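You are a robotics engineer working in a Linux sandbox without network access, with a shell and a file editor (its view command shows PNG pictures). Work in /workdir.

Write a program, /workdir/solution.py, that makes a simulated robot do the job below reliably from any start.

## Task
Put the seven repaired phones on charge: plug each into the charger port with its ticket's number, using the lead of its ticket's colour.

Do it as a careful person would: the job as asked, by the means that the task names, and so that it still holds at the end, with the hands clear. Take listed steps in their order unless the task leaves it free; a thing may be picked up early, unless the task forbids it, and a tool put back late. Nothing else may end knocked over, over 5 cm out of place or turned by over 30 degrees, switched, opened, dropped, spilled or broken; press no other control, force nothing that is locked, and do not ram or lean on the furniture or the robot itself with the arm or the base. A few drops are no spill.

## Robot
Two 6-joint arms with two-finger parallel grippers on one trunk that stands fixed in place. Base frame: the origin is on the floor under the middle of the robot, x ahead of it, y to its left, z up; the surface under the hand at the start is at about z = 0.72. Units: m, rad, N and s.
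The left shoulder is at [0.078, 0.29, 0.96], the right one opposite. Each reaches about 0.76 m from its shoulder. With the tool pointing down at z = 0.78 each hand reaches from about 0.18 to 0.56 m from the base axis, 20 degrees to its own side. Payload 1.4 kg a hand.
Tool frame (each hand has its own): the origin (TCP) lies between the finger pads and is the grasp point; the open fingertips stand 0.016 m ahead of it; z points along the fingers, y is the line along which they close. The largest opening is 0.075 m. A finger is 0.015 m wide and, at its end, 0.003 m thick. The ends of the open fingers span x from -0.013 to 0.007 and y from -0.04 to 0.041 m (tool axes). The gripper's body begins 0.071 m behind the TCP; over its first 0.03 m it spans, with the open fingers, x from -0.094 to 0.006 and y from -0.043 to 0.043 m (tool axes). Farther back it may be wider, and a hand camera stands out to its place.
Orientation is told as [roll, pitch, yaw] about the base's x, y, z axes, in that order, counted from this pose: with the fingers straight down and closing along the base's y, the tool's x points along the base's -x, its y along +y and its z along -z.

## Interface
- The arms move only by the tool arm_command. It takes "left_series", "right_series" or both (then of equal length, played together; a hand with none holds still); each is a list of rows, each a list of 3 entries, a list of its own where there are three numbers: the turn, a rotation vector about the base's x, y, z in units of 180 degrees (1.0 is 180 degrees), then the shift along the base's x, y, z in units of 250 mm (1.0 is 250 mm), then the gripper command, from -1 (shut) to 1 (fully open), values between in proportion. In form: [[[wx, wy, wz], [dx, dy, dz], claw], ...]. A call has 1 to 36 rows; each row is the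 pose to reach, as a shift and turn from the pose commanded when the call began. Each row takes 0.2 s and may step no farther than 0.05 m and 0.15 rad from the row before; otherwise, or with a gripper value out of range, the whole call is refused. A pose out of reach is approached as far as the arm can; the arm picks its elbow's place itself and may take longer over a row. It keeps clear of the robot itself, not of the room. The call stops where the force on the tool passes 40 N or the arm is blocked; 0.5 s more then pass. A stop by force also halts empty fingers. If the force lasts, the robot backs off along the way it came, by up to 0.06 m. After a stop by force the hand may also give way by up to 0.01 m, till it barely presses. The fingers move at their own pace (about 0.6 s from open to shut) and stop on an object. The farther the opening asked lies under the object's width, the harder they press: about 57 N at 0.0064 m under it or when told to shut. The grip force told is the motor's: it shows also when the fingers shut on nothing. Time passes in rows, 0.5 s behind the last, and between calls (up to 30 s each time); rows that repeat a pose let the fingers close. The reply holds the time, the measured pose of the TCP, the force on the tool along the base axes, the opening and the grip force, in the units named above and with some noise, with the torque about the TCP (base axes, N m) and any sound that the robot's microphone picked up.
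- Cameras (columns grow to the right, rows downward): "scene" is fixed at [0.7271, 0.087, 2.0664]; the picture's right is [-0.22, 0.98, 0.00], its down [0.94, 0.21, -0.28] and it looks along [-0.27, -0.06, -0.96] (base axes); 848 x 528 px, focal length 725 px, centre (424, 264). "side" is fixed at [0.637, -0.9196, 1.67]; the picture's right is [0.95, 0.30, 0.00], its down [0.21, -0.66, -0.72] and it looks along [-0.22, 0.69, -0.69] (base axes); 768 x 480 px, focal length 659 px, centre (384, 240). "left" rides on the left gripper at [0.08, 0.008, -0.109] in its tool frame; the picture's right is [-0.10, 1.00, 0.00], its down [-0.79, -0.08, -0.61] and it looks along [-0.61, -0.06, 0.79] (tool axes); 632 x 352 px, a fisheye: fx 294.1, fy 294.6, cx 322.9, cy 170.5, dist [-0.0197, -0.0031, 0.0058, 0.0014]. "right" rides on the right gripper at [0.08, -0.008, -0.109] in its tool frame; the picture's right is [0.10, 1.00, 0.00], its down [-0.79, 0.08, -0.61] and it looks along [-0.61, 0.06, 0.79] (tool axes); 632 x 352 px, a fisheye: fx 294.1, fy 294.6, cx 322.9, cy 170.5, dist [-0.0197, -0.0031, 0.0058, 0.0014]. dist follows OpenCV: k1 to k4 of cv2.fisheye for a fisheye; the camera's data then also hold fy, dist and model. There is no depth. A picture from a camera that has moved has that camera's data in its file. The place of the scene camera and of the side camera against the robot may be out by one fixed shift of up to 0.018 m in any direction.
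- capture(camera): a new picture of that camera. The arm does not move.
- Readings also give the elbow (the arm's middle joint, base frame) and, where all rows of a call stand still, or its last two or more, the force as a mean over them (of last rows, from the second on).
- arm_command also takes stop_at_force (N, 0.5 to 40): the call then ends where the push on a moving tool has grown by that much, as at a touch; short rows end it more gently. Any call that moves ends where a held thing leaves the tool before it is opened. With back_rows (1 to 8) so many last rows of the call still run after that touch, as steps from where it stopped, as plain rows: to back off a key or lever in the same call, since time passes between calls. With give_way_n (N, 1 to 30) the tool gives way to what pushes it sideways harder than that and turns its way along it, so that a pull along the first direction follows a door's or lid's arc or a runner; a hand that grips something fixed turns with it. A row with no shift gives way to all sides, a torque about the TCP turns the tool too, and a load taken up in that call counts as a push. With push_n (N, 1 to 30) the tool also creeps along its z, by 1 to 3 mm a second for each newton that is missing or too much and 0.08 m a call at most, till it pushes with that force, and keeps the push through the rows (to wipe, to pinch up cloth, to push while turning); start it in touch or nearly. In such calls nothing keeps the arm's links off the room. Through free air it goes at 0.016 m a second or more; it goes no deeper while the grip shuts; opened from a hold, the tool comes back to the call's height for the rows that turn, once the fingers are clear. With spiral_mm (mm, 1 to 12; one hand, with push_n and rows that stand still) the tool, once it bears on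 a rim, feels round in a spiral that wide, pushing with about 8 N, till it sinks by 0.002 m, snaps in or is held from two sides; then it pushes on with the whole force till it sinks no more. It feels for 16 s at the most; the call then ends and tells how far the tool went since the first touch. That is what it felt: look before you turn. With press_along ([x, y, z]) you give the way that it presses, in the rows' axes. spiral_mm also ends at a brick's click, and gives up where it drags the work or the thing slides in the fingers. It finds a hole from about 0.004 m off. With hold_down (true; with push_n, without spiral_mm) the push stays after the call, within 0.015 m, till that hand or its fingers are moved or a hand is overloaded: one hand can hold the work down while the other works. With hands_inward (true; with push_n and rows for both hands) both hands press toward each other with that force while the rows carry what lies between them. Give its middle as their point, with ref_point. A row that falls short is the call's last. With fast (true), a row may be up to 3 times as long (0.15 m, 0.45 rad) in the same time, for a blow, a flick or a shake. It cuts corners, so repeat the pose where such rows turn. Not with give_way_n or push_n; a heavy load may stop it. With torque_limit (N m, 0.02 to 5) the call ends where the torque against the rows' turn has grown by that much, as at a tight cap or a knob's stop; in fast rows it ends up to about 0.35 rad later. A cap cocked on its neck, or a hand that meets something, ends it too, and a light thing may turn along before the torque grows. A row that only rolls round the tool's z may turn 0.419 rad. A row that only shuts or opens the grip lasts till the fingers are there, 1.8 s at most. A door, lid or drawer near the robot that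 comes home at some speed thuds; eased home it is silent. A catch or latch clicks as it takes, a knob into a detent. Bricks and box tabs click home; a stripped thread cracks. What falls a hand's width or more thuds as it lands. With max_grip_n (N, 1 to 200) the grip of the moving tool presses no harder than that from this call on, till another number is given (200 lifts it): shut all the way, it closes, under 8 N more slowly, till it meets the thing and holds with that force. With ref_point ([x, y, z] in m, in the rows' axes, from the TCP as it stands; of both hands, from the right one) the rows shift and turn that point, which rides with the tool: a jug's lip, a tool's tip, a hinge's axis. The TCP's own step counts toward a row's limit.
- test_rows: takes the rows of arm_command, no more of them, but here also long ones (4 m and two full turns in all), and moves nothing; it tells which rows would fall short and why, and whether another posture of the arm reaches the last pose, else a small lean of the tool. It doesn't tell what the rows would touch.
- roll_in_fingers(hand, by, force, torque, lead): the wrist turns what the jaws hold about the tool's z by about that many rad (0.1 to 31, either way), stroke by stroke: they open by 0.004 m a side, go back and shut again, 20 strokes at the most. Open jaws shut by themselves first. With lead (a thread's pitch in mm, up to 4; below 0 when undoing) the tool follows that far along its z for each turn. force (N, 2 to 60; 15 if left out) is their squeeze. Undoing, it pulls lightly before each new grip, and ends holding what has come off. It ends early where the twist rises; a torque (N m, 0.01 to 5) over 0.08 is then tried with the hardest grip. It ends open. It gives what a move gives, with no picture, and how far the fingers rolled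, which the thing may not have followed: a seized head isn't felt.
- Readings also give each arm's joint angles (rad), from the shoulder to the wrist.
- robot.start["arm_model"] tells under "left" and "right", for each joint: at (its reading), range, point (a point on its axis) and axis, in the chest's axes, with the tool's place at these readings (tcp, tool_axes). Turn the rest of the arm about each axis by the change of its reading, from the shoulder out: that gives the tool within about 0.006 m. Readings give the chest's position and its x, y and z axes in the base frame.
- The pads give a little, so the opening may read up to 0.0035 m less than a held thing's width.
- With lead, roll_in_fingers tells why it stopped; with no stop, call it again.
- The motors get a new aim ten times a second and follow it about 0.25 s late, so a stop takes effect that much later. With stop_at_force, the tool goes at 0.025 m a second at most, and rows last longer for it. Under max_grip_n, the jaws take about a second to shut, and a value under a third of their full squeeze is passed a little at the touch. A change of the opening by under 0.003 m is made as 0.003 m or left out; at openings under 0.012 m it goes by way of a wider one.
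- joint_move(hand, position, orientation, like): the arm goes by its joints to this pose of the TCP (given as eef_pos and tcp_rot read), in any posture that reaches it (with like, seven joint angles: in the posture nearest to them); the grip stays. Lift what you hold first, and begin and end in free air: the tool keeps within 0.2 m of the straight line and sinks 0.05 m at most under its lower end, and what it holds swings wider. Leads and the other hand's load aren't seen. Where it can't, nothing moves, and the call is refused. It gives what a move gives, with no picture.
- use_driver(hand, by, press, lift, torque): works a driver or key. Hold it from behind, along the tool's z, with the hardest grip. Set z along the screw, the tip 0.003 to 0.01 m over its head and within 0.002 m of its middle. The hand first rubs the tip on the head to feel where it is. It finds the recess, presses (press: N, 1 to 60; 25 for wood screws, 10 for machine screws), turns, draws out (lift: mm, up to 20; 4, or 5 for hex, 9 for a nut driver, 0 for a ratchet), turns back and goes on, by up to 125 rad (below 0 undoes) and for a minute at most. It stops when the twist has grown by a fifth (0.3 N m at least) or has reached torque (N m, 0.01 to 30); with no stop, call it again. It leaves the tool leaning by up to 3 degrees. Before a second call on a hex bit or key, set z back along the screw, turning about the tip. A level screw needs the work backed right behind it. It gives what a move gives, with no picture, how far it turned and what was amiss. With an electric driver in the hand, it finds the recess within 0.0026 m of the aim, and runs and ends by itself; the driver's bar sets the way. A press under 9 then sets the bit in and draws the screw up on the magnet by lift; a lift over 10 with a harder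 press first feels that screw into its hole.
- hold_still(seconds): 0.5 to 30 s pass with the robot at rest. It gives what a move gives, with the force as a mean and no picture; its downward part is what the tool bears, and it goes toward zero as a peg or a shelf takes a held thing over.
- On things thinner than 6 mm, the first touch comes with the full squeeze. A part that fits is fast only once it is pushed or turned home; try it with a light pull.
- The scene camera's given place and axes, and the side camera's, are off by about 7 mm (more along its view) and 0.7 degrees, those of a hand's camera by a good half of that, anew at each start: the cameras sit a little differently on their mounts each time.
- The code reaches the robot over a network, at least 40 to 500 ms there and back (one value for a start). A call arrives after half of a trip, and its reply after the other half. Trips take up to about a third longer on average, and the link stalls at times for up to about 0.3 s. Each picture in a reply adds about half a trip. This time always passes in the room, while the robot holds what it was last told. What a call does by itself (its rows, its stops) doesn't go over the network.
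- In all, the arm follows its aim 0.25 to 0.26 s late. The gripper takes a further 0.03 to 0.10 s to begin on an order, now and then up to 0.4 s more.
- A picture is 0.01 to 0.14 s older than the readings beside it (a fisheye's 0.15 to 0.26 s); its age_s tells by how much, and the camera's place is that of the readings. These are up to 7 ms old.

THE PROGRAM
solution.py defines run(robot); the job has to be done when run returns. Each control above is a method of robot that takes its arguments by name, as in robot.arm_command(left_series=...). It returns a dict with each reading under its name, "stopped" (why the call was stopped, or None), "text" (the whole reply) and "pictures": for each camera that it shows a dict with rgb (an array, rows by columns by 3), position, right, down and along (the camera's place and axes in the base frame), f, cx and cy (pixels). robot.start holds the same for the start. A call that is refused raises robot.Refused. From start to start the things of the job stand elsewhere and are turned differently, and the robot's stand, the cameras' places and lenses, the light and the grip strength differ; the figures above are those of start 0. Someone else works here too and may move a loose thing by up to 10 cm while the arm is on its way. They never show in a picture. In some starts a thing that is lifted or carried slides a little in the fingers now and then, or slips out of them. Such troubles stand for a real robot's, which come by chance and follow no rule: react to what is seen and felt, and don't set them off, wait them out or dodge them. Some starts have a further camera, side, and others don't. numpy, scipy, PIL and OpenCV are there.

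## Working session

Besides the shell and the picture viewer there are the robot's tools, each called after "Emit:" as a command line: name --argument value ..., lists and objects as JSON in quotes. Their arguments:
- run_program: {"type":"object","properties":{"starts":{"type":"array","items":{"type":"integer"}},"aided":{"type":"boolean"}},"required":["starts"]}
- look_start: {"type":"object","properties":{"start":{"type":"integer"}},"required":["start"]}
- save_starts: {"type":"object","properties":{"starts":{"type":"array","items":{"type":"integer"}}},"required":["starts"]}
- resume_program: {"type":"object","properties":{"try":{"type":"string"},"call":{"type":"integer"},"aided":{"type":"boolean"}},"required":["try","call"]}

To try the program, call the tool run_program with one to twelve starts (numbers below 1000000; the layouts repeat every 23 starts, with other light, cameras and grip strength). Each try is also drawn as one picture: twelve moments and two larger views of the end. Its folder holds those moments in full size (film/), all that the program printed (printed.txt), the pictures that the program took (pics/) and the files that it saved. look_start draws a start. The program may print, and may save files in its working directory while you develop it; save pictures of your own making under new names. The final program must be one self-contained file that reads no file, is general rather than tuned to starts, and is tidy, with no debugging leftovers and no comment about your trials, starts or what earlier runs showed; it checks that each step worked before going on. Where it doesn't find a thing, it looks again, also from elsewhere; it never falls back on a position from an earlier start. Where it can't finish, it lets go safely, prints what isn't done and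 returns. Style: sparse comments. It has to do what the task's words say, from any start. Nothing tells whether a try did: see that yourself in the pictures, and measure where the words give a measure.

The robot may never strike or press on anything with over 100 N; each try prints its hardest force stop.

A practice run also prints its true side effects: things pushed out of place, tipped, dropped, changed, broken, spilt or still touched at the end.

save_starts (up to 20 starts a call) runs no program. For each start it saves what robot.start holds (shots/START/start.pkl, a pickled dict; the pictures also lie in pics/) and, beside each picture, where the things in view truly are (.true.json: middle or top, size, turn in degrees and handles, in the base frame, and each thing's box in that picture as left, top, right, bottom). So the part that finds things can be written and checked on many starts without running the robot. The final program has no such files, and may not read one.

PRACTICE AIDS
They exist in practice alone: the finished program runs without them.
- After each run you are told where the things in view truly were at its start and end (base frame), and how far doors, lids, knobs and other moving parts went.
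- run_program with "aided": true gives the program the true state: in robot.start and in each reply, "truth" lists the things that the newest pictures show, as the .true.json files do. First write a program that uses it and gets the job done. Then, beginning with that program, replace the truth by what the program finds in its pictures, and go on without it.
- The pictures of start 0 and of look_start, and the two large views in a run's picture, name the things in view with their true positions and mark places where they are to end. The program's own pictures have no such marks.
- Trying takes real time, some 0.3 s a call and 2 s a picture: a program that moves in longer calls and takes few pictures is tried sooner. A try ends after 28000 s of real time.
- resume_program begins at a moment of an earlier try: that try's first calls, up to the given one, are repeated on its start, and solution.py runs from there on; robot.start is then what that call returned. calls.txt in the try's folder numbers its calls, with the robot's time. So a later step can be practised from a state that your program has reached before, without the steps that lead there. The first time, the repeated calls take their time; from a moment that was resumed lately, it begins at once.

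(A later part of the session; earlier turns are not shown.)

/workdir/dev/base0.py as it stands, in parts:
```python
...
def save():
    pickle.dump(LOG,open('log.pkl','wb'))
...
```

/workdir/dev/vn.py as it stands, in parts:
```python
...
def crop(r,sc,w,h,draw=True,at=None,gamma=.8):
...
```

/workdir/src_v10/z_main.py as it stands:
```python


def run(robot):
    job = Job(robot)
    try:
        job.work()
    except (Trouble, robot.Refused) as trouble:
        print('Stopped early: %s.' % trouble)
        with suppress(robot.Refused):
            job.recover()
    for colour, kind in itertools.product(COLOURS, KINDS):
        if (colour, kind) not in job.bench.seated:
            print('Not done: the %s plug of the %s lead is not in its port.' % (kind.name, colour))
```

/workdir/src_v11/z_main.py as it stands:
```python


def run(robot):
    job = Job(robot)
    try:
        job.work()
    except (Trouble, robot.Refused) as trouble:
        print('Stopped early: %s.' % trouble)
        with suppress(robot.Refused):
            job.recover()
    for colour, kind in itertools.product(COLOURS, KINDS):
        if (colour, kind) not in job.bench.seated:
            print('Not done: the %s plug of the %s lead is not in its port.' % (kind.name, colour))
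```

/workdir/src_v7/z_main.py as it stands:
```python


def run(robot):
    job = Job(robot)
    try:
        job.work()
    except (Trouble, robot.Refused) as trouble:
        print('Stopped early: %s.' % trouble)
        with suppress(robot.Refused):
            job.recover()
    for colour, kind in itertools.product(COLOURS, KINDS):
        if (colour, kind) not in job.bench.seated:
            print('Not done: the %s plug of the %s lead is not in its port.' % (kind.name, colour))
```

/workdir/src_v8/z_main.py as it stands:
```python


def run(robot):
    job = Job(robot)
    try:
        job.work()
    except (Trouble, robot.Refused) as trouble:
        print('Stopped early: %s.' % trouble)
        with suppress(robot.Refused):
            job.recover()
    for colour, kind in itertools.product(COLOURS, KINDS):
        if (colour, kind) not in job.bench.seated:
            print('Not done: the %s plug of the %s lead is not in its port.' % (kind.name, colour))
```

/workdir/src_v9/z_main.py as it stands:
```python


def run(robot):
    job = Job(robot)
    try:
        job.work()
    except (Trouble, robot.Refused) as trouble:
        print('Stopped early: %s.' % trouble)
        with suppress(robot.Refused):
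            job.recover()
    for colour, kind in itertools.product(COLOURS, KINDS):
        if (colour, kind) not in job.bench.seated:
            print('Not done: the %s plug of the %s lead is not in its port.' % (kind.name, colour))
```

```bash
cd /workdir && cat dev/final.sh && ls && ls runs | tail -30 && wc -l src/*.py
```

```text
#!/bin/bash
# the program without its debugging lines
set -e
cd /workdir; cat src/[a-y]_*.py src/z_main.py | grep -v '#D$' > /tmp/final.py
python3 -c "
import runpy; assert 'run' in runpy.run_path('/tmp/final.py')"; ! grep -n 'note(' /tmp/final.py
cp /tmp/final.py ${1:-solution.py}; wc -l /tmp/final.py
__pycache__
dev
pics
runs
shots
solution.py
src
src_v1
src_v10
src_v11
src_v2
src_v3
src_v4
src_v5
src_v6
src_v7
src_v8
src_v9
start0
sur
v
036_start141
036_start142
036_start143
036_start144
036_start146
037_start1012
037_start1013
037_start1014
037_start1015
037_start1016
037_start1017
037_start1018
037_start1019
037_start1020
037_start1021
037_start1022
037_start1023
039_start1012
040_start2001
040_start2004
040_start2010
040_start2012
040_start2013
040_start2014
040_start2015
040_start2016
040_start2017
040_start2019
040_start2020
040_start2021
   208 src/a_geometry.py
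   104 src/b_rack.py
   313 src/c_view.py
   208 src/d_arm.py
   322 src/e_plan.py
    97 src/f_insert.py
   738 src/g_job.py
    13 src/z_main.py
  2003 total
```

```bash
cd /workdir && cp -r src src_v12 && dev/final.sh && python3 dev/lint.py; python3 -m pyflakes solution.py 2>/dev/null | head; grep -n "open(\|imwrite\|pickle\|truth\|\.save" solution.py | head; grep -n "#" solution.py | head -60; md5sum solution.py
```

```text
1957 /tmp/final.py
unused: ['run']
unused defs: []
24:# ---------------------------------------------------------------- geometry
108:# ---------------------------------------------------------------- edge fitting
180:# ---------------------------------------------------------------- fingers
210:# ---------------------------------------------------------------- rack
314:# ---------------------------------------------------------------- leads in a picture
471:            # Glare may look like a white plug, but it has no thin cable, or is cut off by the picture's edge.
576:# ---------------------------------------------------------------- tickets
579:....###.... ...####.... ...#####... ......###.. ..#######.. ....###.... .#########.
580:..#####.... ..#######.. ..#######.. .....####.. .########.. ...######.. .#########.
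581:.######.... .###..###.. .###..###.. ....#####.. .###....... ..###.###.. ......####.
582:..#.###.... .###...###. ..#....###. ....#####.. .###....... .###....... ......###..
583:....###.... .......##.. .......##.. ...##.###.. .###.###... .###....... ......###..
584:....###.... ......###.. ....#####.. ..###.###.. .########.. .#######... .....###...
585:....###.... .....###... ....####... ..##..###.. .#########. .########.. .....###...
586:....###.... ....####... ....#####.. .##...###.. ..#....###. .###...###. ....###....
587:....###.... ...###..... .......###. .##...###.. .......###. .###...###. ....###....
588:....###.... ..###...... .##....###. ########### .......###. .###...###. ...###.....
589:....###.... ..###...... .###..####. ......####. .###...###. .###...##.. ...###.....
590:.#########. .#########. .########.. ......###.. ..#######.. ..#######.. ...###.....
591:.#########. .#########. ..######... .......##.. ..######... ...#####... ...###.....
593:DIGITS = np.array([[[c == '#' for c in word] for word in line.split()]
626:# ---------------------------------------------------------------- arms
829:# ---------------------------------------------------------------- grips and routes
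974:# ---------------------------------------------------------------- what to move next
1149:# ---------------------------------------------------------------- pushing a plug in
1241:# ---------------------------------------------------------------- looking and moving about
1447:# ---------------------------------------------------------------- handling one plug
1659:            # A lead that hangs face down curls the other way, and comes to lie across its own wide plug.
1809:# ---------------------------------------------------------------- the job
1848:            # Hung up by its cable or by a plug that is held backwards or askew, the lead would kink.
1885:            # A lead that is caught in the grip would drag its phone along, so this plug goes only a short way.
47c41013e5a45f20b8048dd31393df03  solution.py
```

Emit:
run_program --starts '[3000,3001,3002,3003,3004,3005,3006,3007,3008,3009,3010,3011]'

```text
start 3000: the program ran to its end; ended at 1230 s after 482 calls; force stops 0; side effects: none; picture: runs/041_start3000/film.png
truly, at the start (base frame, m): green lead middle [0.302, 0.093, 0.722]; wide green plug middle [0.425, 0.134, 0.724], turned -82.0 degrees; narrow green plug middle [0.431, 0.087, 0.723], turned -82.0 degrees; red lead middle [0.303, 0.311, 0.723]; wide red plug middle [0.41, 0.381, 0.724], turned -62.0 degrees; narrow red plug middle [0.43, 0.337, 0.723], turned -71.0 degrees; white lead middle [0.283, -0.123, 0.723]; wide white plug middle [0.402, -0.076, 0.725], turned -79.0 degrees; narrow white plug middle [0.413, -0.122, 0.723], turned -80.0 degrees; purple lead middle [0.323, -0.291, 0.722]; wide purple plug middle [0.452, -0.299, 0.724], turned -104.0 degrees; narrow purple plug middle [0.441, -0.346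, 0.723], turned -104.0 degrees; yellow lead middle [0.273, -0.158, 0.723]; wide yellow plug middle [0.403, -0.177, 0.724], turned -100.0 degrees; narrow yellow plug middle [0.383, -0.219, 0.723], turned -108.0 degrees; blue lead middle [0.285, 0.229, 0.722]
truly, at the end (base frame, m): green lead middle [0.397, 0.229, 0.747]; wide green plug middle [0.479, 0.071, 0.753], turned -90.0 degrees; narrow green plug middle [0.479, 0.39, 0.746], turned -90.0 degrees; red lead middle [0.393, 0.158, 0.749]; wide red plug middle [0.479, 0.015, 0.753], turned -90.0 degrees; narrow red plug middle [0.479, 0.308, 0.746], turned -90.0 degrees; white lead middle [0.358, 0.131, 0.733]; wide white plug middle [0.478, 0.043, 0.753], turned 90.0 degrees; narrow white plug middle [0.479, 0.226, 0.746], turned 90.0 degrees; purple lead middle [0.379, 0.05, 0.734]; wide purple plug middle [0.478, -0.041, 0.753], turned -90.0 degrees; narrow purple plug middle [0.479, 0.144, 0.746], turned -90.0 degrees; yellow lead middle [0.356, -0.097, 0.732]; wide yellow plug middle [0.478, -0.013, 0.753], turned -90.0 degrees; narrow yellow plug middle [0.479, -0.17, 0.746], turned -90.0 degrees; blue lead middle [0.356, -0.18, 0.733]

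start 3001: the program ran to its end; ended at 2202 s after 981 calls; force stops 0; side effects: none; picture: runs/041_start3001/film.png
truly, at the start (base frame, m): green lead middle [0.333, 0.106, 0.724]; wide green plug middle [0.459, 0.097, 0.724], turned -107.0 degrees; narrow green plug middle [0.451, 0.048, 0.723], turned -105.0 degrees; red lead middle [0.307, 0.245, 0.722]; wide red plug middle [0.406, 0.328, 0.724], turned -60.0 degrees; narrow red plug middle [0.43, 0.286, 0.723], turned -60.0 degrees; white lead middle [0.368, -0.052, 0.723]; wide white plug middle [0.495, -0.097, 0.724], turned -120.0 degrees; narrow white plug middle [0.461, -0.133, 0.724], turned -118.0 degrees; purple lead middle [0.33, -0.365, 0.722]; wide purple plug middle [0.459, -0.369, 0.724], turned -102.0 degrees; narrow purple plug middle [0.449, -0.416, 0.723], turned -102.0 degrees; yellow lead middle [0.349, -0.199, 0.722]; wide yellow plug middle [0.477, -0.209, 0.724], turned -105.0 degrees; narrow yellow plug middle [0.465, -0.256, 0.723], turned -106.0 degrees; blue lead middle [0.292, 0.124, 0.723]
truly, at the end (base frame, m): green lead middle [0.44, 0.181, 0.744]; wide green plug middle [0.529, 0.021, 0.753], turned -90.0 degrees; narrow green plug middle [0.529, 0.34, 0.746], turned -90.0 degrees; red lead middle [0.446, 0.111, 0.747]; wide red plug middle [0.529, -0.035, 0.753], turned -90.0 degrees; narrow red plug middle [0.529, 0.258, 0.746], turned -90.0 degrees; white lead middle [0.429, 0.087, 0.734]; wide white plug middle [0.528, -0.007, 0.753], turned -90.0 degrees; narrow white plug middle [0.529, 0.176, 0.746], turned -90.0 degrees; purple lead middle [0.429, 0.0, 0.734]; wide purple plug middle [0.528, -0.091, 0.753], turned -90.0 degrees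; narrow purple plug middle [0.529, 0.094, 0.746], turned -90.0 degrees; yellow lead middle [0.406, -0.146, 0.732]; wide yellow plug middle [0.528, -0.063, 0.753], turned -90.0 degrees; narrow yellow plug middle [0.528, -0.22, 0.746], turned -92.0 degrees; blue lead middle [0.403, -0.319, 0.731]
Not done: the wide plug of the blue lead is not in its port.

start 3002: the program ran to its end; ended at 1096 s after 444 calls; force stops 0; side effects: none; picture: runs/041_start3002/film.png
truly, at the start (base frame, m): green lead middle [0.265, 0.123, 0.722]; wide green plug middle [0.389, 0.087, 0.724], turned -117.0 degrees; narrow green plug middle [0.367, 0.045, 0.723], turned -117.0 degrees; red lead middle [0.229, 0.337, 0.722]; wide red plug middle [0.358, 0.329, 0.724], turned -104.0 degrees; narrow red plug middle [0.346, 0.282, 0.723], turned -104.0 degrees; white lead middle [0.218, -0.205, 0.723]; wide white plug middle [0.342, -0.168, 0.724], turned -84.0 degrees; narrow white plug middle [0.346, -0.216, 0.723], turned -84.0 degrees; purple lead middle [0.166, -0.355, 0.721]; wide purple plug middle [0.295, -0.358, 0.724], turned -102.0 degrees; narrow purple plug middle [0.285, -0.405, 0.723], turned -102.0 degrees; yellow lead middle [0.247, -0.286, 0.723]; wide yellow plug middle [0.375, -0.303, 0.724], turned -108.0 degrees; narrow yellow plug middle [0.36, -0.348, 0.723], turned -109.0 degrees; blue lead middle [0.179, 0.203, 0.722]
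truly, at the end (base frame, m): green lead middle [0.343, 0.13, 0.746]; wide green plug middle [0.429, -0.029, 0.753], turned -90.0 degrees; narrow green plug middle [0.429, 0.29, 0.746], turned -90.0 degrees; red lead middle [0.346, 0.06, 0.747]; wide red plug middle [0.429, -0.085, 0.753], turned -90.0 degrees; narrow red plug middle [0.429, 0.208, 0.746], turned -90.0 degrees; white lead middle [0.329, 0.035, 0.734]; wide white plug middle [0.428, -0.057, 0.753], turned -90.0 degrees; narrow white plug middle [0.429, 0.126, 0.746], turned -90.0 degrees; purple lead middle [0.329, -0.05, 0.735]; wide purple plug middle [0.428, -0.141, 0.753], turned -90.0 degrees; narrow purple plug middle [0.429, 0.044, 0.746], turned -90.0 degrees; yellow lead middle [0.306, -0.196, 0.732]; wide yellow plug middle [0.428, -0.113, 0.753], turned -90.0 degrees; narrow yellow plug middle [0.429, -0.27, 0.746], turned -90.0 degrees; blue lead middle [0.305, -0.279, 0.733]

start 3003: the program ran to its end; ended at 1635 s after 647 calls; force stops 0; side effects: none; picture: runs/041_start3003/film.png
truly, at the start (base frame, m): green lead middle [0.327, 0.081, 0.723]; wide green plug middle [0.439, 0.148, 0.724], turned -74.0 degrees; narrow green plug middle [0.453, 0.102, 0.723], turned -73.0 degrees; red lead middle [0.284, 0.26, 0.722]; wide red plug middle [0.386, 0.338, 0.724], turned -63.0 degrees; narrow red plug middle [0.408, 0.296, 0.723], turned -63.0 degrees; white lead middle [0.367, -0.148, 0.722]; wide white plug middle [0.49, -0.108, 0.724], turned -83.0 degrees; narrow white plug middle [0.496, -0.156, 0.723], turned -83.0 degrees; purple lead middle [0.328, -0.293, 0.723]; wide purple plug middle [0.454, -0.321, 0.724], turned -110.0 degrees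; narrow purple plug middle [0.436, -0.364, 0.723], turned -114.0 degrees; yellow lead middle [0.372, -0.252, 0.723]; wide yellow plug middle [0.494, -0.206, 0.724], turned -80.0 degrees; narrow yellow plug middle [0.499, -0.251, 0.723], turned -84.0 degrees; blue lead middle [0.371, 0.276, 0.724]
truly, at the end (base frame, m): green lead middle [0.443, 0.18, 0.746]; wide green plug middle [0.528, 0.021, 0.753], turned -90.0 degrees; narrow green plug middle [0.529, 0.34, 0.746], turned -90.0 degrees; red lead middle [0.447, 0.11, 0.747]; wide red plug middle [0.529, -0.035, 0.753], turned -90.0 degrees; narrow red plug middle [0.529, 0.258, 0.746], turned -90.0 degrees; white lead middle [0.429, 0.085, 0.734]; wide white plug middle [0.528, -0.007, 0.753], turned -91.0 degrees; narrow white plug middle [0.529, 0.176, 0.746], turned -90.0 degrees; purple lead middle [0.429, -0.001, 0.735]; wide purple plug middle [0.528, -0.091, 0.753], turned -91.0 degrees; narrow purple plug middle [0.529, 0.094, 0.746], turned -90.0 degrees; yellow lead middle [0.424, -0.139, 0.733]; wide yellow plug middle [0.528, -0.063, 0.753], turned 90.0 degrees; narrow yellow plug middle [0.529, -0.22, 0.746], turned 90.0 degrees; blue lead middle [0.408, -0.223, 0.732]

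start 3004: the program ran to its end; ended at 1481 s after 520 calls; force stops 0; side effects: none; picture: runs/041_start3004/film.png
truly, at the start (base frame, m): green lead middle [0.352, 0.051, 0.722]; wide green plug middle [0.48, 0.046, 0.724], turned -103.0 degrees; narrow green plug middle [0.472, -0.001, 0.723], turned -103.0 degrees; red lead middle [0.377, 0.259, 0.722]; wide red plug middle [0.497, 0.213, 0.724], turned -122.0 degrees; narrow red plug middle [0.472, 0.172, 0.723], turned -122.0 degrees; white lead middle [0.308, -0.184, 0.723]; wide white plug middle [0.415, -0.205, 0.724], turned -117.0 degrees; narrow white plug middle [0.439, -0.245, 0.723], turned -111.0 degrees; purple lead middle [0.357, -0.549, 0.722]; wide purple plug middle [0.455, -0.465, 0.724], turned -60.0 degrees; narrow purple plug middle [0.479, -0.507, 0.723], turned -60.0 degrees; yellow lead middle [0.331, -0.331, 0.722]; wide yellow plug middle [0.459, -0.311, 0.724], turned -92.0 degrees; narrow yellow plug middle [0.457, -0.359, 0.723], turned -92.0 degrees; blue lead middle [0.27, 0.125, 0.722]
truly, at the end (base frame, m): green lead middle [0.442, 0.083, 0.744]; wide green plug middle [0.529, -0.079, 0.753], turned -90.0 degrees; narrow green plug middle [0.529, 0.24, 0.746], turned -90.0 degrees; red lead middle [0.433, 0.013, 0.748]; wide red plug middle [0.529, -0.135, 0.753], turned -90.0 degrees; narrow red plug middle [0.529, 0.158, 0.746], turned -90.0 degrees; white lead middle [0.408, -0.02, 0.733]; wide white plug middle [0.528, -0.107, 0.753], turned 90.0 degrees; narrow white plug middle [0.529, 0.076, 0.746], turned 90.0 degrees; purple lead middle [0.429, -0.098, 0.735]; wide purple plug middle [0.528, -0.191, 0.753], turned -90.0 degrees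; narrow purple plug middle [0.529, -0.006, 0.746], turned -90.0 degrees; yellow lead middle [0.406, -0.246, 0.732]; wide yellow plug middle [0.528, -0.163, 0.753], turned -90.0 degrees; narrow yellow plug middle [0.529, -0.32, 0.746], turned -90.0 degrees; blue lead middle [0.405, -0.329, 0.733]

start 3005: the program ran to its end; ended at 1227 s after 463 calls; force stops 0; side effects: none; picture: runs/041_start3005/film.png
truly, at the start (base frame, m): green lead middle [0.36, 0.104, 0.722]; wide green plug middle [0.486, 0.14, 0.724], turned -91.0 degrees; narrow green plug middle [0.485, 0.092, 0.723], turned -91.0 degrees; red lead middle [0.225, 0.299, 0.716]; wide red plug middle [0.351, 0.32, 0.724], turned -92.0 degrees; narrow red plug middle [0.35, 0.272, 0.723], turned -92.0 degrees; white lead middle [0.345, -0.172, 0.722]; wide white plug middle [0.466, -0.127, 0.724], turned -80.0 degrees; narrow white plug middle [0.474, -0.174, 0.723], turned -80.0 degrees; purple lead middle [0.309, -0.385, 0.722]; wide purple plug middle [0.415, -0.312, 0.724], turned -66.0 degrees; narrow purple plug middle [0.435, -0.355, 0.723], turned -66.0 degrees; yellow lead middle [0.377, -0.29, 0.724]; wide yellow plug middle [0.482, -0.216, 0.724], turned -65.0 degrees; narrow yellow plug middle [0.502, -0.26, 0.723], turned -66.0 degrees; blue lead middle [0.274, 0.184, 0.722]
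truly, at the end (base frame, m): green lead middle [0.445, 0.18, 0.746]; wide green plug middle [0.529, 0.021, 0.753], turned -90.0 degrees; narrow green plug middle [0.529, 0.34, 0.746], turned -90.0 degrees; red lead middle [0.447, 0.11, 0.747]; wide red plug middle [0.529, -0.035, 0.753], turned -90.0 degrees; narrow red plug middle [0.529, 0.258, 0.746], turned -90.0 degrees; white lead middle [0.429, 0.086, 0.734]; wide white plug middle [0.528, -0.007, 0.753], turned -90.0 degrees; narrow white plug middle [0.529, 0.176, 0.746], turned -90.0 degrees; purple lead middle [0.429, 0.0, 0.735]; wide purple plug middle [0.528, -0.091, 0.753], turned -91.0 degrees; narrow purple plug middle [0.529, 0.094, 0.746], turned -90.0 degrees; yellow lead middle [0.406, -0.146, 0.733]; wide yellow plug middle [0.528, -0.063, 0.753], turned -90.0 degrees; narrow yellow plug middle [0.529, -0.22, 0.746], turned -90.0 degrees; blue lead middle [0.406, -0.23, 0.733]

start 3006: the program ran to its end; ended at 955 s after 396 calls; force stops 0; side effects: none; picture: runs/041_start3006/film.png
truly, at the start (base frame, m): green lead middle [0.289, 0.127, 0.722]; wide green plug middle [0.403, 0.186, 0.724], turned -73.0 degrees; narrow green plug middle [0.417, 0.14, 0.723], turned -73.0 degrees; red lead middle [0.308, 0.329, 0.722]; wide red plug middle [0.421, 0.378, 0.724], turned -67.0 degrees; narrow red plug middle [0.44, 0.334, 0.723], turned -67.0 degrees; white lead middle [0.273, -0.003, 0.722]; wide white plug middle [0.397, -0.035, 0.724], turned -115.0 degrees; narrow white plug middle [0.379, -0.078, 0.723], turned -112.0 degrees; purple lead middle [0.297, -0.333, 0.722]; wide purple plug middle [0.425, -0.33, 0.724], turned -95.0 degrees; narrow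 purple plug middle [0.42, -0.378, 0.723], turned -101.0 degrees; yellow lead middle [0.272, -0.241, 0.723]; wide yellow plug middle [0.387, -0.18, 0.724], turned -71.0 degrees; narrow yellow plug middle [0.399, -0.228, 0.723], turned -73.0 degrees; blue lead middle [0.233, 0.231, 0.722]
truly, at the end (base frame, m): green lead middle [0.397, 0.229, 0.747]; wide green plug middle [0.479, 0.071, 0.753], turned -90.0 degrees; narrow green plug middle [0.479, 0.39, 0.746], turned -90.0 degrees; red lead middle [0.394, 0.159, 0.749]; wide red plug middle [0.478, 0.015, 0.753], turned -90.0 degrees; narrow red plug middle [0.479, 0.308, 0.746], turned -90.0 degrees; white lead middle [0.379, 0.135, 0.734]; wide white plug middle [0.478, 0.043, 0.753], turned -90.0 degrees; narrow white plug middle [0.479, 0.226, 0.746], turned -90.0 degrees; purple lead middle [0.379, 0.05, 0.735]; wide purple plug middle [0.478, -0.041, 0.753], turned -90.0 degrees; narrow purple plug middle [0.479, 0.144, 0.746], turned -90.0 degrees; yellow lead middle [0.355, -0.096, 0.732]; wide yellow plug middle [0.478, -0.013, 0.753], turned -90.0 degrees; narrow yellow plug middle [0.479, -0.17, 0.746], turned -90.0 degrees; blue lead middle [0.356, -0.18, 0.733]

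start 3007: the program ran to its end; ended at 1043 s after 440 calls; force stops 0; side effects: none; picture: runs/041_start3007/film.png
truly, at the start (base frame, m): green lead middle [0.289, 0.169, 0.724]; wide green plug middle [0.415, 0.132, 0.724], turned -116.0 degrees; narrow green plug middle [0.391, 0.093, 0.723], turned -119.0 degrees; red lead middle [0.229, 0.218, 0.722]; wide red plug middle [0.324, 0.306, 0.724], turned -58.0 degrees; narrow red plug middle [0.349, 0.266, 0.723], turned -58.0 degrees; white lead middle [0.262, -0.136, 0.722]; wide white plug middle [0.382, -0.09, 0.724], turned -80.0 degrees; narrow white plug middle [0.391, -0.137, 0.723], turned -80.0 degrees; purple lead middle [0.217, -0.4, 0.721]; wide purple plug middle [0.33, -0.337, 0.724], turned -72.0 degrees; narrow purple plug middle [0.346, -0.383, 0.723], turned -72.0 degrees; yellow lead middle [0.276, -0.23, 0.722]; wide yellow plug middle [0.402, -0.204, 0.724], turned -89.0 degrees; narrow yellow plug middle [0.403, -0.252, 0.723], turned -89.0 degrees; blue lead middle [0.325, 0.275, 0.724]
truly, at the end (base frame, m): green lead middle [0.393, 0.18, 0.746]; wide green plug middle [0.479, 0.021, 0.753], turned -90.0 degrees; narrow green plug middle [0.479, 0.34, 0.746], turned -90.0 degrees; red lead middle [0.396, 0.11, 0.747]; wide red plug middle [0.479, -0.035, 0.753], turned -90.0 degrees; narrow red plug middle [0.479, 0.258, 0.746], turned -90.0 degrees; white lead middle [0.379, 0.086, 0.734]; wide white plug middle [0.478, -0.007, 0.753], turned -90.0 degrees; narrow white plug middle [0.479, 0.176, 0.746], turned -90.0 degrees; purple lead middle [0.379, -0.001, 0.735]; wide purple plug middle [0.478, -0.091, 0.753], turned -90.0 degrees; narrow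 purple plug middle [0.479, 0.094, 0.746], turned -90.0 degrees; yellow lead middle [0.356, -0.147, 0.732]; wide yellow plug middle [0.478, -0.063, 0.753], turned -90.0 degrees; narrow yellow plug middle [0.479, -0.22, 0.746], turned -90.0 degrees; blue lead middle [0.355, -0.227, 0.733]

start 3008: the program ran to its end; ended at 1084 s after 464 calls; force stops 1, the hardest at 40 N; side effects: none; picture: runs/041_start3008/film.png
truly, at the start (base frame, m): green lead middle [0.185, 0.019, 0.722]; wide green plug middle [0.311, -0.006, 0.724], turned -112.0 degrees; narrow green plug middle [0.294, -0.051, 0.723], turned -112.0 degrees; red lead middle [0.257, 0.251, 0.722]; wide red plug middle [0.386, 0.248, 0.724], turned -102.0 degrees; narrow red plug middle [0.376, 0.201, 0.723], turned -102.0 degrees; white lead middle [0.224, -0.29, 0.723]; wide white plug middle [0.343, -0.239, 0.724], turned -81.0 degrees; narrow white plug middle [0.352, -0.284, 0.723], turned -83.0 degrees; purple lead middle [0.217, -0.51, 0.722]; wide purple plug middle [0.332, -0.45, 0.724], turned -73.0 degrees; narrow purple plug middle [0.346, -0.496, 0.723], turned -73.0 degrees; yellow lead middle [0.23, -0.338, 0.723]; wide yellow plug middle [0.354, -0.349, 0.724], turned -105.0 degrees; narrow yellow plug middle [0.351, -0.387, 0.723], turned -104.0 degrees; blue lead middle [0.243, 0.149, 0.722]
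truly, at the end (base frame, m): green lead middle [0.343, 0.08, 0.746]; wide green plug middle [0.428, -0.079, 0.753], turned -90.0 degrees; narrow green plug middle [0.429, 0.24, 0.746], turned -90.0 degrees; red lead middle [0.346, 0.01, 0.748]; wide red plug middle [0.428, -0.135, 0.753], turned -90.0 degrees; narrow red plug middle [0.429, 0.158, 0.746], turned -90.0 degrees; white lead middle [0.328, -0.013, 0.735]; wide white plug middle [0.428, -0.107, 0.753], turned 90.0 degrees; narrow white plug middle [0.429, 0.076, 0.746], turned 90.0 degrees; purple lead middle [0.329, -0.101, 0.734]; wide purple plug middle [0.428, -0.191, 0.753], turned -90.0 degrees; narrow purple plug middle [0.429, -0.006, 0.746], turned -90.0 degrees; yellow lead middle [0.305, -0.246, 0.732]; wide yellow plug middle [0.428, -0.163, 0.753], turned -90.0 degrees; narrow yellow plug middle [0.428, -0.319, 0.746], turned -90.0 degrees; blue lead middle [0.306, -0.329, 0.733]

start 3009: the program ran to its end; ended at 1075 s after 414 calls; force stops 0; side effects: none; picture: runs/041_start3009/film.png
truly, at the start (base frame, m): green lead middle [0.327, 0.133, 0.722]; wide green plug middle [0.443, 0.189, 0.724], turned -75.0 degrees; narrow green plug middle [0.456, 0.143, 0.723], turned -75.0 degrees; red lead middle [0.277, 0.421, 0.722]; wide red plug middle [0.406, 0.428, 0.724], turned -98.0 degrees; narrow red plug middle [0.4, 0.38, 0.723], turned -98.0 degrees; white lead middle [0.316, -0.108, 0.722]; wide white plug middle [0.438, -0.065, 0.724], turned -81.0 degrees; narrow white plug middle [0.445, -0.113, 0.723], turned -81.0 degrees; purple lead middle [0.309, -0.382, 0.722]; wide purple plug middle [0.423, -0.322, 0.724], turned -73.0 degrees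; narrow purple plug middle [0.438, -0.368, 0.723], turned -73.0 degrees; yellow lead middle [0.312, -0.227, 0.722]; wide yellow plug middle [0.441, -0.22, 0.724], turned -98.0 degrees; narrow yellow plug middle [0.435, -0.268, 0.723], turned -98.0 degrees; blue lead middle [0.317, 0.325, 0.722]
truly, at the end (base frame, m): green lead middle [0.393, 0.23, 0.746]; wide green plug middle [0.479, 0.071, 0.753], turned -90.0 degrees; narrow green plug middle [0.479, 0.39, 0.746], turned -90.0 degrees; red lead middle [0.396, 0.16, 0.748]; wide red plug middle [0.478, 0.015, 0.753], turned -90.0 degrees; narrow red plug middle [0.479, 0.308, 0.746], turned -90.0 degrees; white lead middle [0.379, 0.135, 0.734]; wide white plug middle [0.478, 0.043, 0.753], turned -90.0 degrees; narrow white plug middle [0.479, 0.226, 0.746], turned -90.0 degrees; purple lead middle [0.379, 0.05, 0.735]; wide purple plug middle [0.478, -0.041, 0.753], turned -90.0 degrees; narrow purple plug middle [0.479, 0.144, 0.746], turned -90.0 degrees; yellow lead middle [0.356, -0.096, 0.732]; wide yellow plug middle [0.478, -0.013, 0.753], turned -90.0 degrees; narrow yellow plug middle [0.479, -0.17, 0.746], turned -90.0 degrees; blue lead middle [0.356, -0.18, 0.733]

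start 3010: the program ran to its end; ended at 1078 s after 417 calls; force stops 0; side effects: none; picture: runs/041_start3010/film.png
truly, at the start (base frame, m): green lead middle [0.297, 0.209, 0.723]; wide green plug middle [0.416, 0.208, 0.724], turned -103.0 degrees; narrow green plug middle [0.427, 0.165, 0.723], turned -100.0 degrees; red lead middle [0.381, 0.34, 0.723]; wide red plug middle [0.484, 0.419, 0.724], turned -63.0 degrees; narrow red plug middle [0.503, 0.377, 0.723], turned -68.0 degrees; white lead middle [0.366, -0.016, 0.722]; wide white plug middle [0.495, -0.021, 0.724], turned -103.0 degrees; narrow white plug middle [0.485, -0.068, 0.723], turned -103.0 degrees; purple lead middle [0.344, -0.312, 0.722]; wide purple plug middle [0.467, -0.271, 0.724], turned -83.0 degrees; narrow purple plug middle [0.474, -0.319, 0.723], turned -83.0 degrees; yellow lead middle [0.376, -0.151, 0.722]; wide yellow plug middle [0.501, -0.116, 0.724], turned -85.0 degrees; narrow yellow plug middle [0.505, -0.164, 0.723], turned -85.0 degrees; blue lead middle [0.35, 0.278, 0.723]
truly, at the end (base frame, m): green lead middle [0.466, 0.279, 0.745]; wide green plug middle [0.529, 0.121, 0.753], turned 90.0 degrees; narrow green plug middle [0.529, 0.44, 0.746], turned 91.0 degrees; red lead middle [0.446, 0.21, 0.748]; wide red plug middle [0.529, 0.065, 0.753], turned -90.0 degrees; narrow red plug middle [0.529, 0.358, 0.746], turned -90.0 degrees; white lead middle [0.429, 0.186, 0.734]; wide white plug middle [0.528, 0.093, 0.753], turned -90.0 degrees; narrow white plug middle [0.529, 0.276, 0.746], turned -90.0 degrees; purple lead middle [0.431, 0.1, 0.733]; wide purple plug middle [0.528, 0.009, 0.753], turned -90.0 degrees; narrow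 purple plug middle [0.529, 0.194, 0.746], turned -90.0 degrees; yellow lead middle [0.406, -0.046, 0.732]; wide yellow plug middle [0.528, 0.037, 0.753], turned -90.0 degrees; narrow yellow plug middle [0.529, -0.12, 0.746], turned -90.0 degrees; blue lead middle [0.406, -0.13, 0.732]

start 3011: the program ran to its end; ended at 986 s after 398 calls; force stops 0; side effects: none; picture: runs/041_start3011/film.png
truly, at the start (base frame, m): green lead middle [0.307, 0.066, 0.722]; wide green plug middle [0.43, 0.104, 0.724], turned -80.0 degrees; narrow green plug middle [0.437, 0.056, 0.723], turned -80.0 degrees; red lead middle [0.362, 0.352, 0.722]; wide red plug middle [0.484, 0.394, 0.724], turned -82.0 degrees; narrow red plug middle [0.491, 0.347, 0.723], turned -82.0 degrees; white lead middle [0.344, -0.034, 0.723]; wide white plug middle [0.477, -0.085, 0.724], turned -119.0 degrees; narrow white plug middle [0.426, -0.114, 0.723], turned -115.0 degrees; purple lead middle [0.374, -0.292, 0.722]; wide purple plug middle [0.5, -0.315, 0.724], turned -106.0 degrees; narrow purple plug middle [0.484, -0.36, 0.723], turned -112.0 degrees; yellow lead middle [0.369, -0.216, 0.723]; wide yellow plug middle [0.498, -0.213, 0.724], turned -97.0 degrees; narrow yellow plug middle [0.491, -0.261, 0.723], turned -99.0 degrees; blue lead middle [0.306, 0.153, 0.722]
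truly, at the end (base frame, m): green lead middle [0.443, 0.18, 0.746]; wide green plug middle [0.529, 0.021, 0.753], turned -90.0 degrees; narrow green plug middle [0.529, 0.34, 0.746], turned -90.0 degrees; red lead middle [0.446, 0.11, 0.748]; wide red plug middle [0.529, -0.035, 0.753], turned -90.0 degrees; narrow red plug middle [0.529, 0.258, 0.746], turned -90.0 degrees; white lead middle [0.429, 0.085, 0.734]; wide white plug middle [0.528, -0.007, 0.753], turned -90.0 degrees; narrow white plug middle [0.529, 0.176, 0.746], turned -90.0 degrees; purple lead middle [0.429, 0.001, 0.735]; wide purple plug middle [0.528, -0.091, 0.753], turned -91.0 degrees; narrow purple plug middle [0.529, 0.095, 0.746], turned -90.0 degrees; yellow lead middle [0.406, -0.146, 0.732]; wide yellow plug middle [0.528, -0.063, 0.753], turned -90.0 degrees; narrow yellow plug middle [0.529, -0.22, 0.746], turned -90.0 degrees; blue lead middle [0.406, -0.229, 0.733]
```

```bash
cd /workdir && ls runs/041_start3001 && ls runs/041_start3001/film && cat runs/041_start3001/printed.txt | head -20; for s in 3000 3002 3003 3004 3005 3006 3007 3008 3009 3010 3011; do echo $s: $(cat runs/041_start$s/printed.txt | head -3); done; ls runs/041_start3001/pics | wc -l
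```

```text
calls.txt
film
film.png
pics
printed.txt
solution.py
00_0s.png
01_66s.png
02_130s.png
03_217s.png
04_341s.png
05_543s.png
06_745s.png
07_974s.png
08_1202s.png
09_1480s.png
10_1826s.png
11_2202s.png
Not done: the wide plug of the blue lead is not in its port.
3000:
3002:
3003:
3004:
3005:
3006:
3007:
3008:
3009:
3010:
3011:
600
```

View /workdir/runs/041_start3001/film.png

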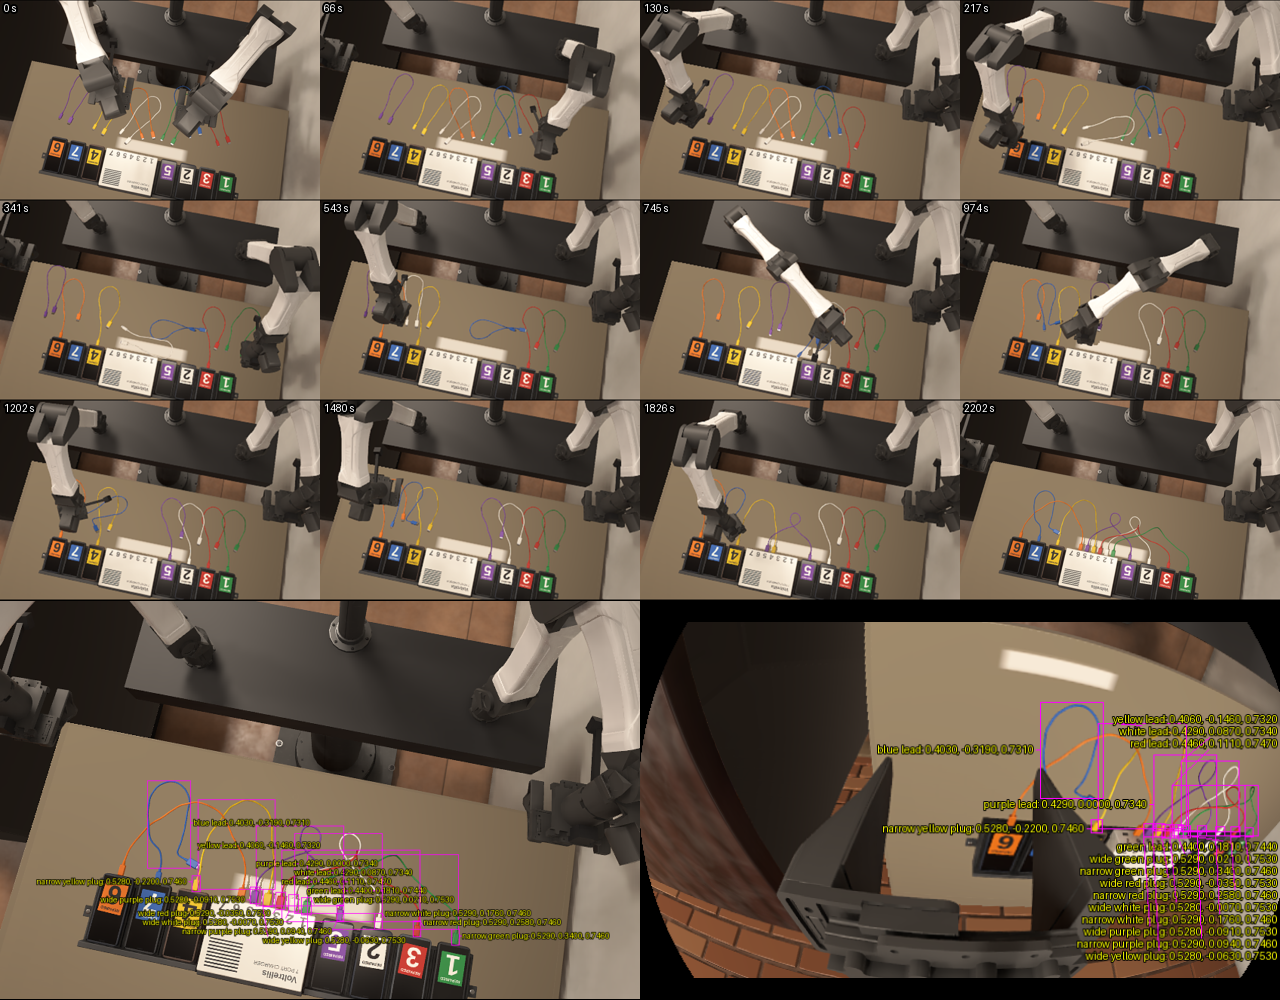

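```bash
cd /workdir && cat > dev/ends.py <<'E'
import sys, glob
from PIL import Image, ImageDraw
out=sys.argv[1]; runs=sys.argv[2:]
tiles=[]
for r in runs:
    f=sorted(glob.glob(r+'/film/*.png'))[-1]
    im=Image.open(f).convert('RGB')
    w,h=im.size
    im=im.crop((0,int(h*0.36),int(w*0.85),h))
    ImageDraw.Draw(im).text((4,4),r,fill='yellow')
    tiles.append(im)
w,h=tiles[0].size
cols=2; rows=(len(tiles)+1)//2
S=Image.new('RGB',(w*cols,h*rows))
for i,t in enumerate(tiles): S.paste(t,((i%cols)*w,(i//cols)*h))
S.save(out); print(S.size)
E
python3 dev/ends.py v/e1.png runs/041_start300{0,2,3,4,5,6}; python3 dev/ends.py v/e2.png runs/041_start30{07,08,09,10,11,01}; sed -n 1,12p runs/041_start3001/calls.txt | cut -c1-200; tail -5 runs/041_start3001/calls.txt | cut -c1-200; ls runs/041_start3001/pics | tail -5
```

```text
(1088, 768)
(1088, 768)
1 2.1 s arm_command
2 2.1 s capture
3 4.7 s arm_command
4 4.8 s capture
5 8.0 s arm_command
6 10.7 s arm_command
7 10.7 s capture
8 13.6 s arm_command
9 13.6 s capture
10 17.6 s arm_command
11 17.7 s capture
12 20.5 s arm_command
977 2196.7 s arm_command
978 2196.8 s capture
979 2199.6 s arm_command
980 2199.7 s capture
981 2202.3 s arm_command
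985_right.png
988_right.json
988_right.png
991_right.json
991_right.png
```

View /workdir/v/e1.png

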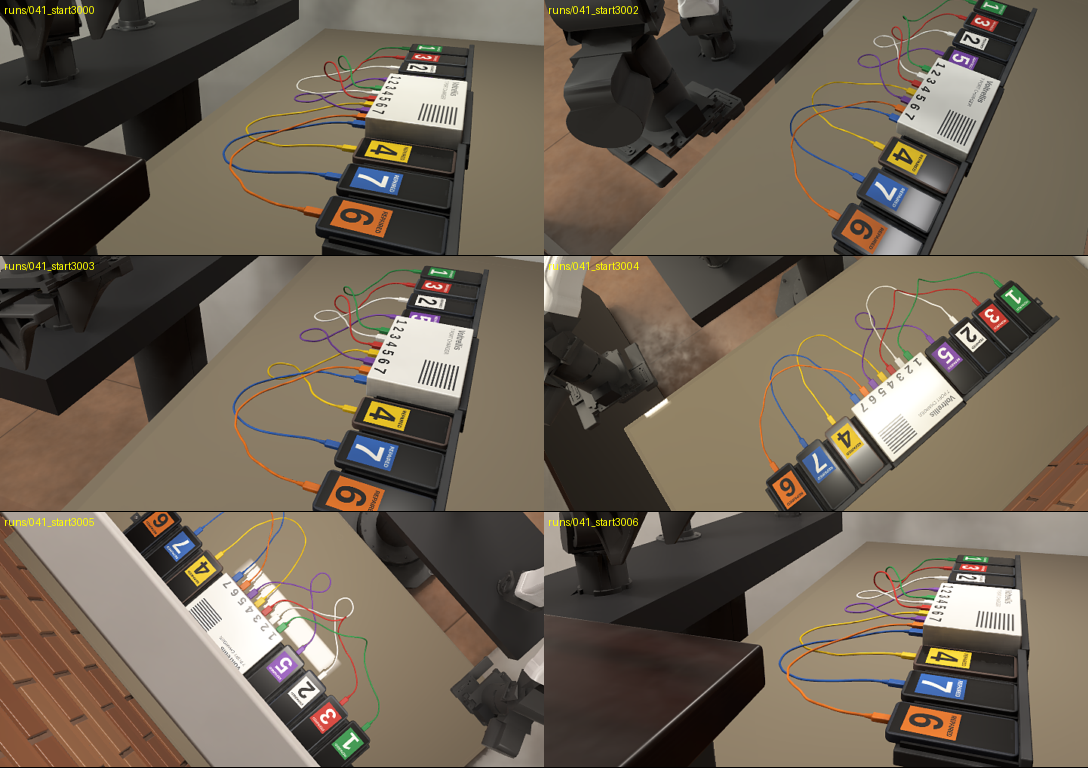

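View /workdir/v/e2.png

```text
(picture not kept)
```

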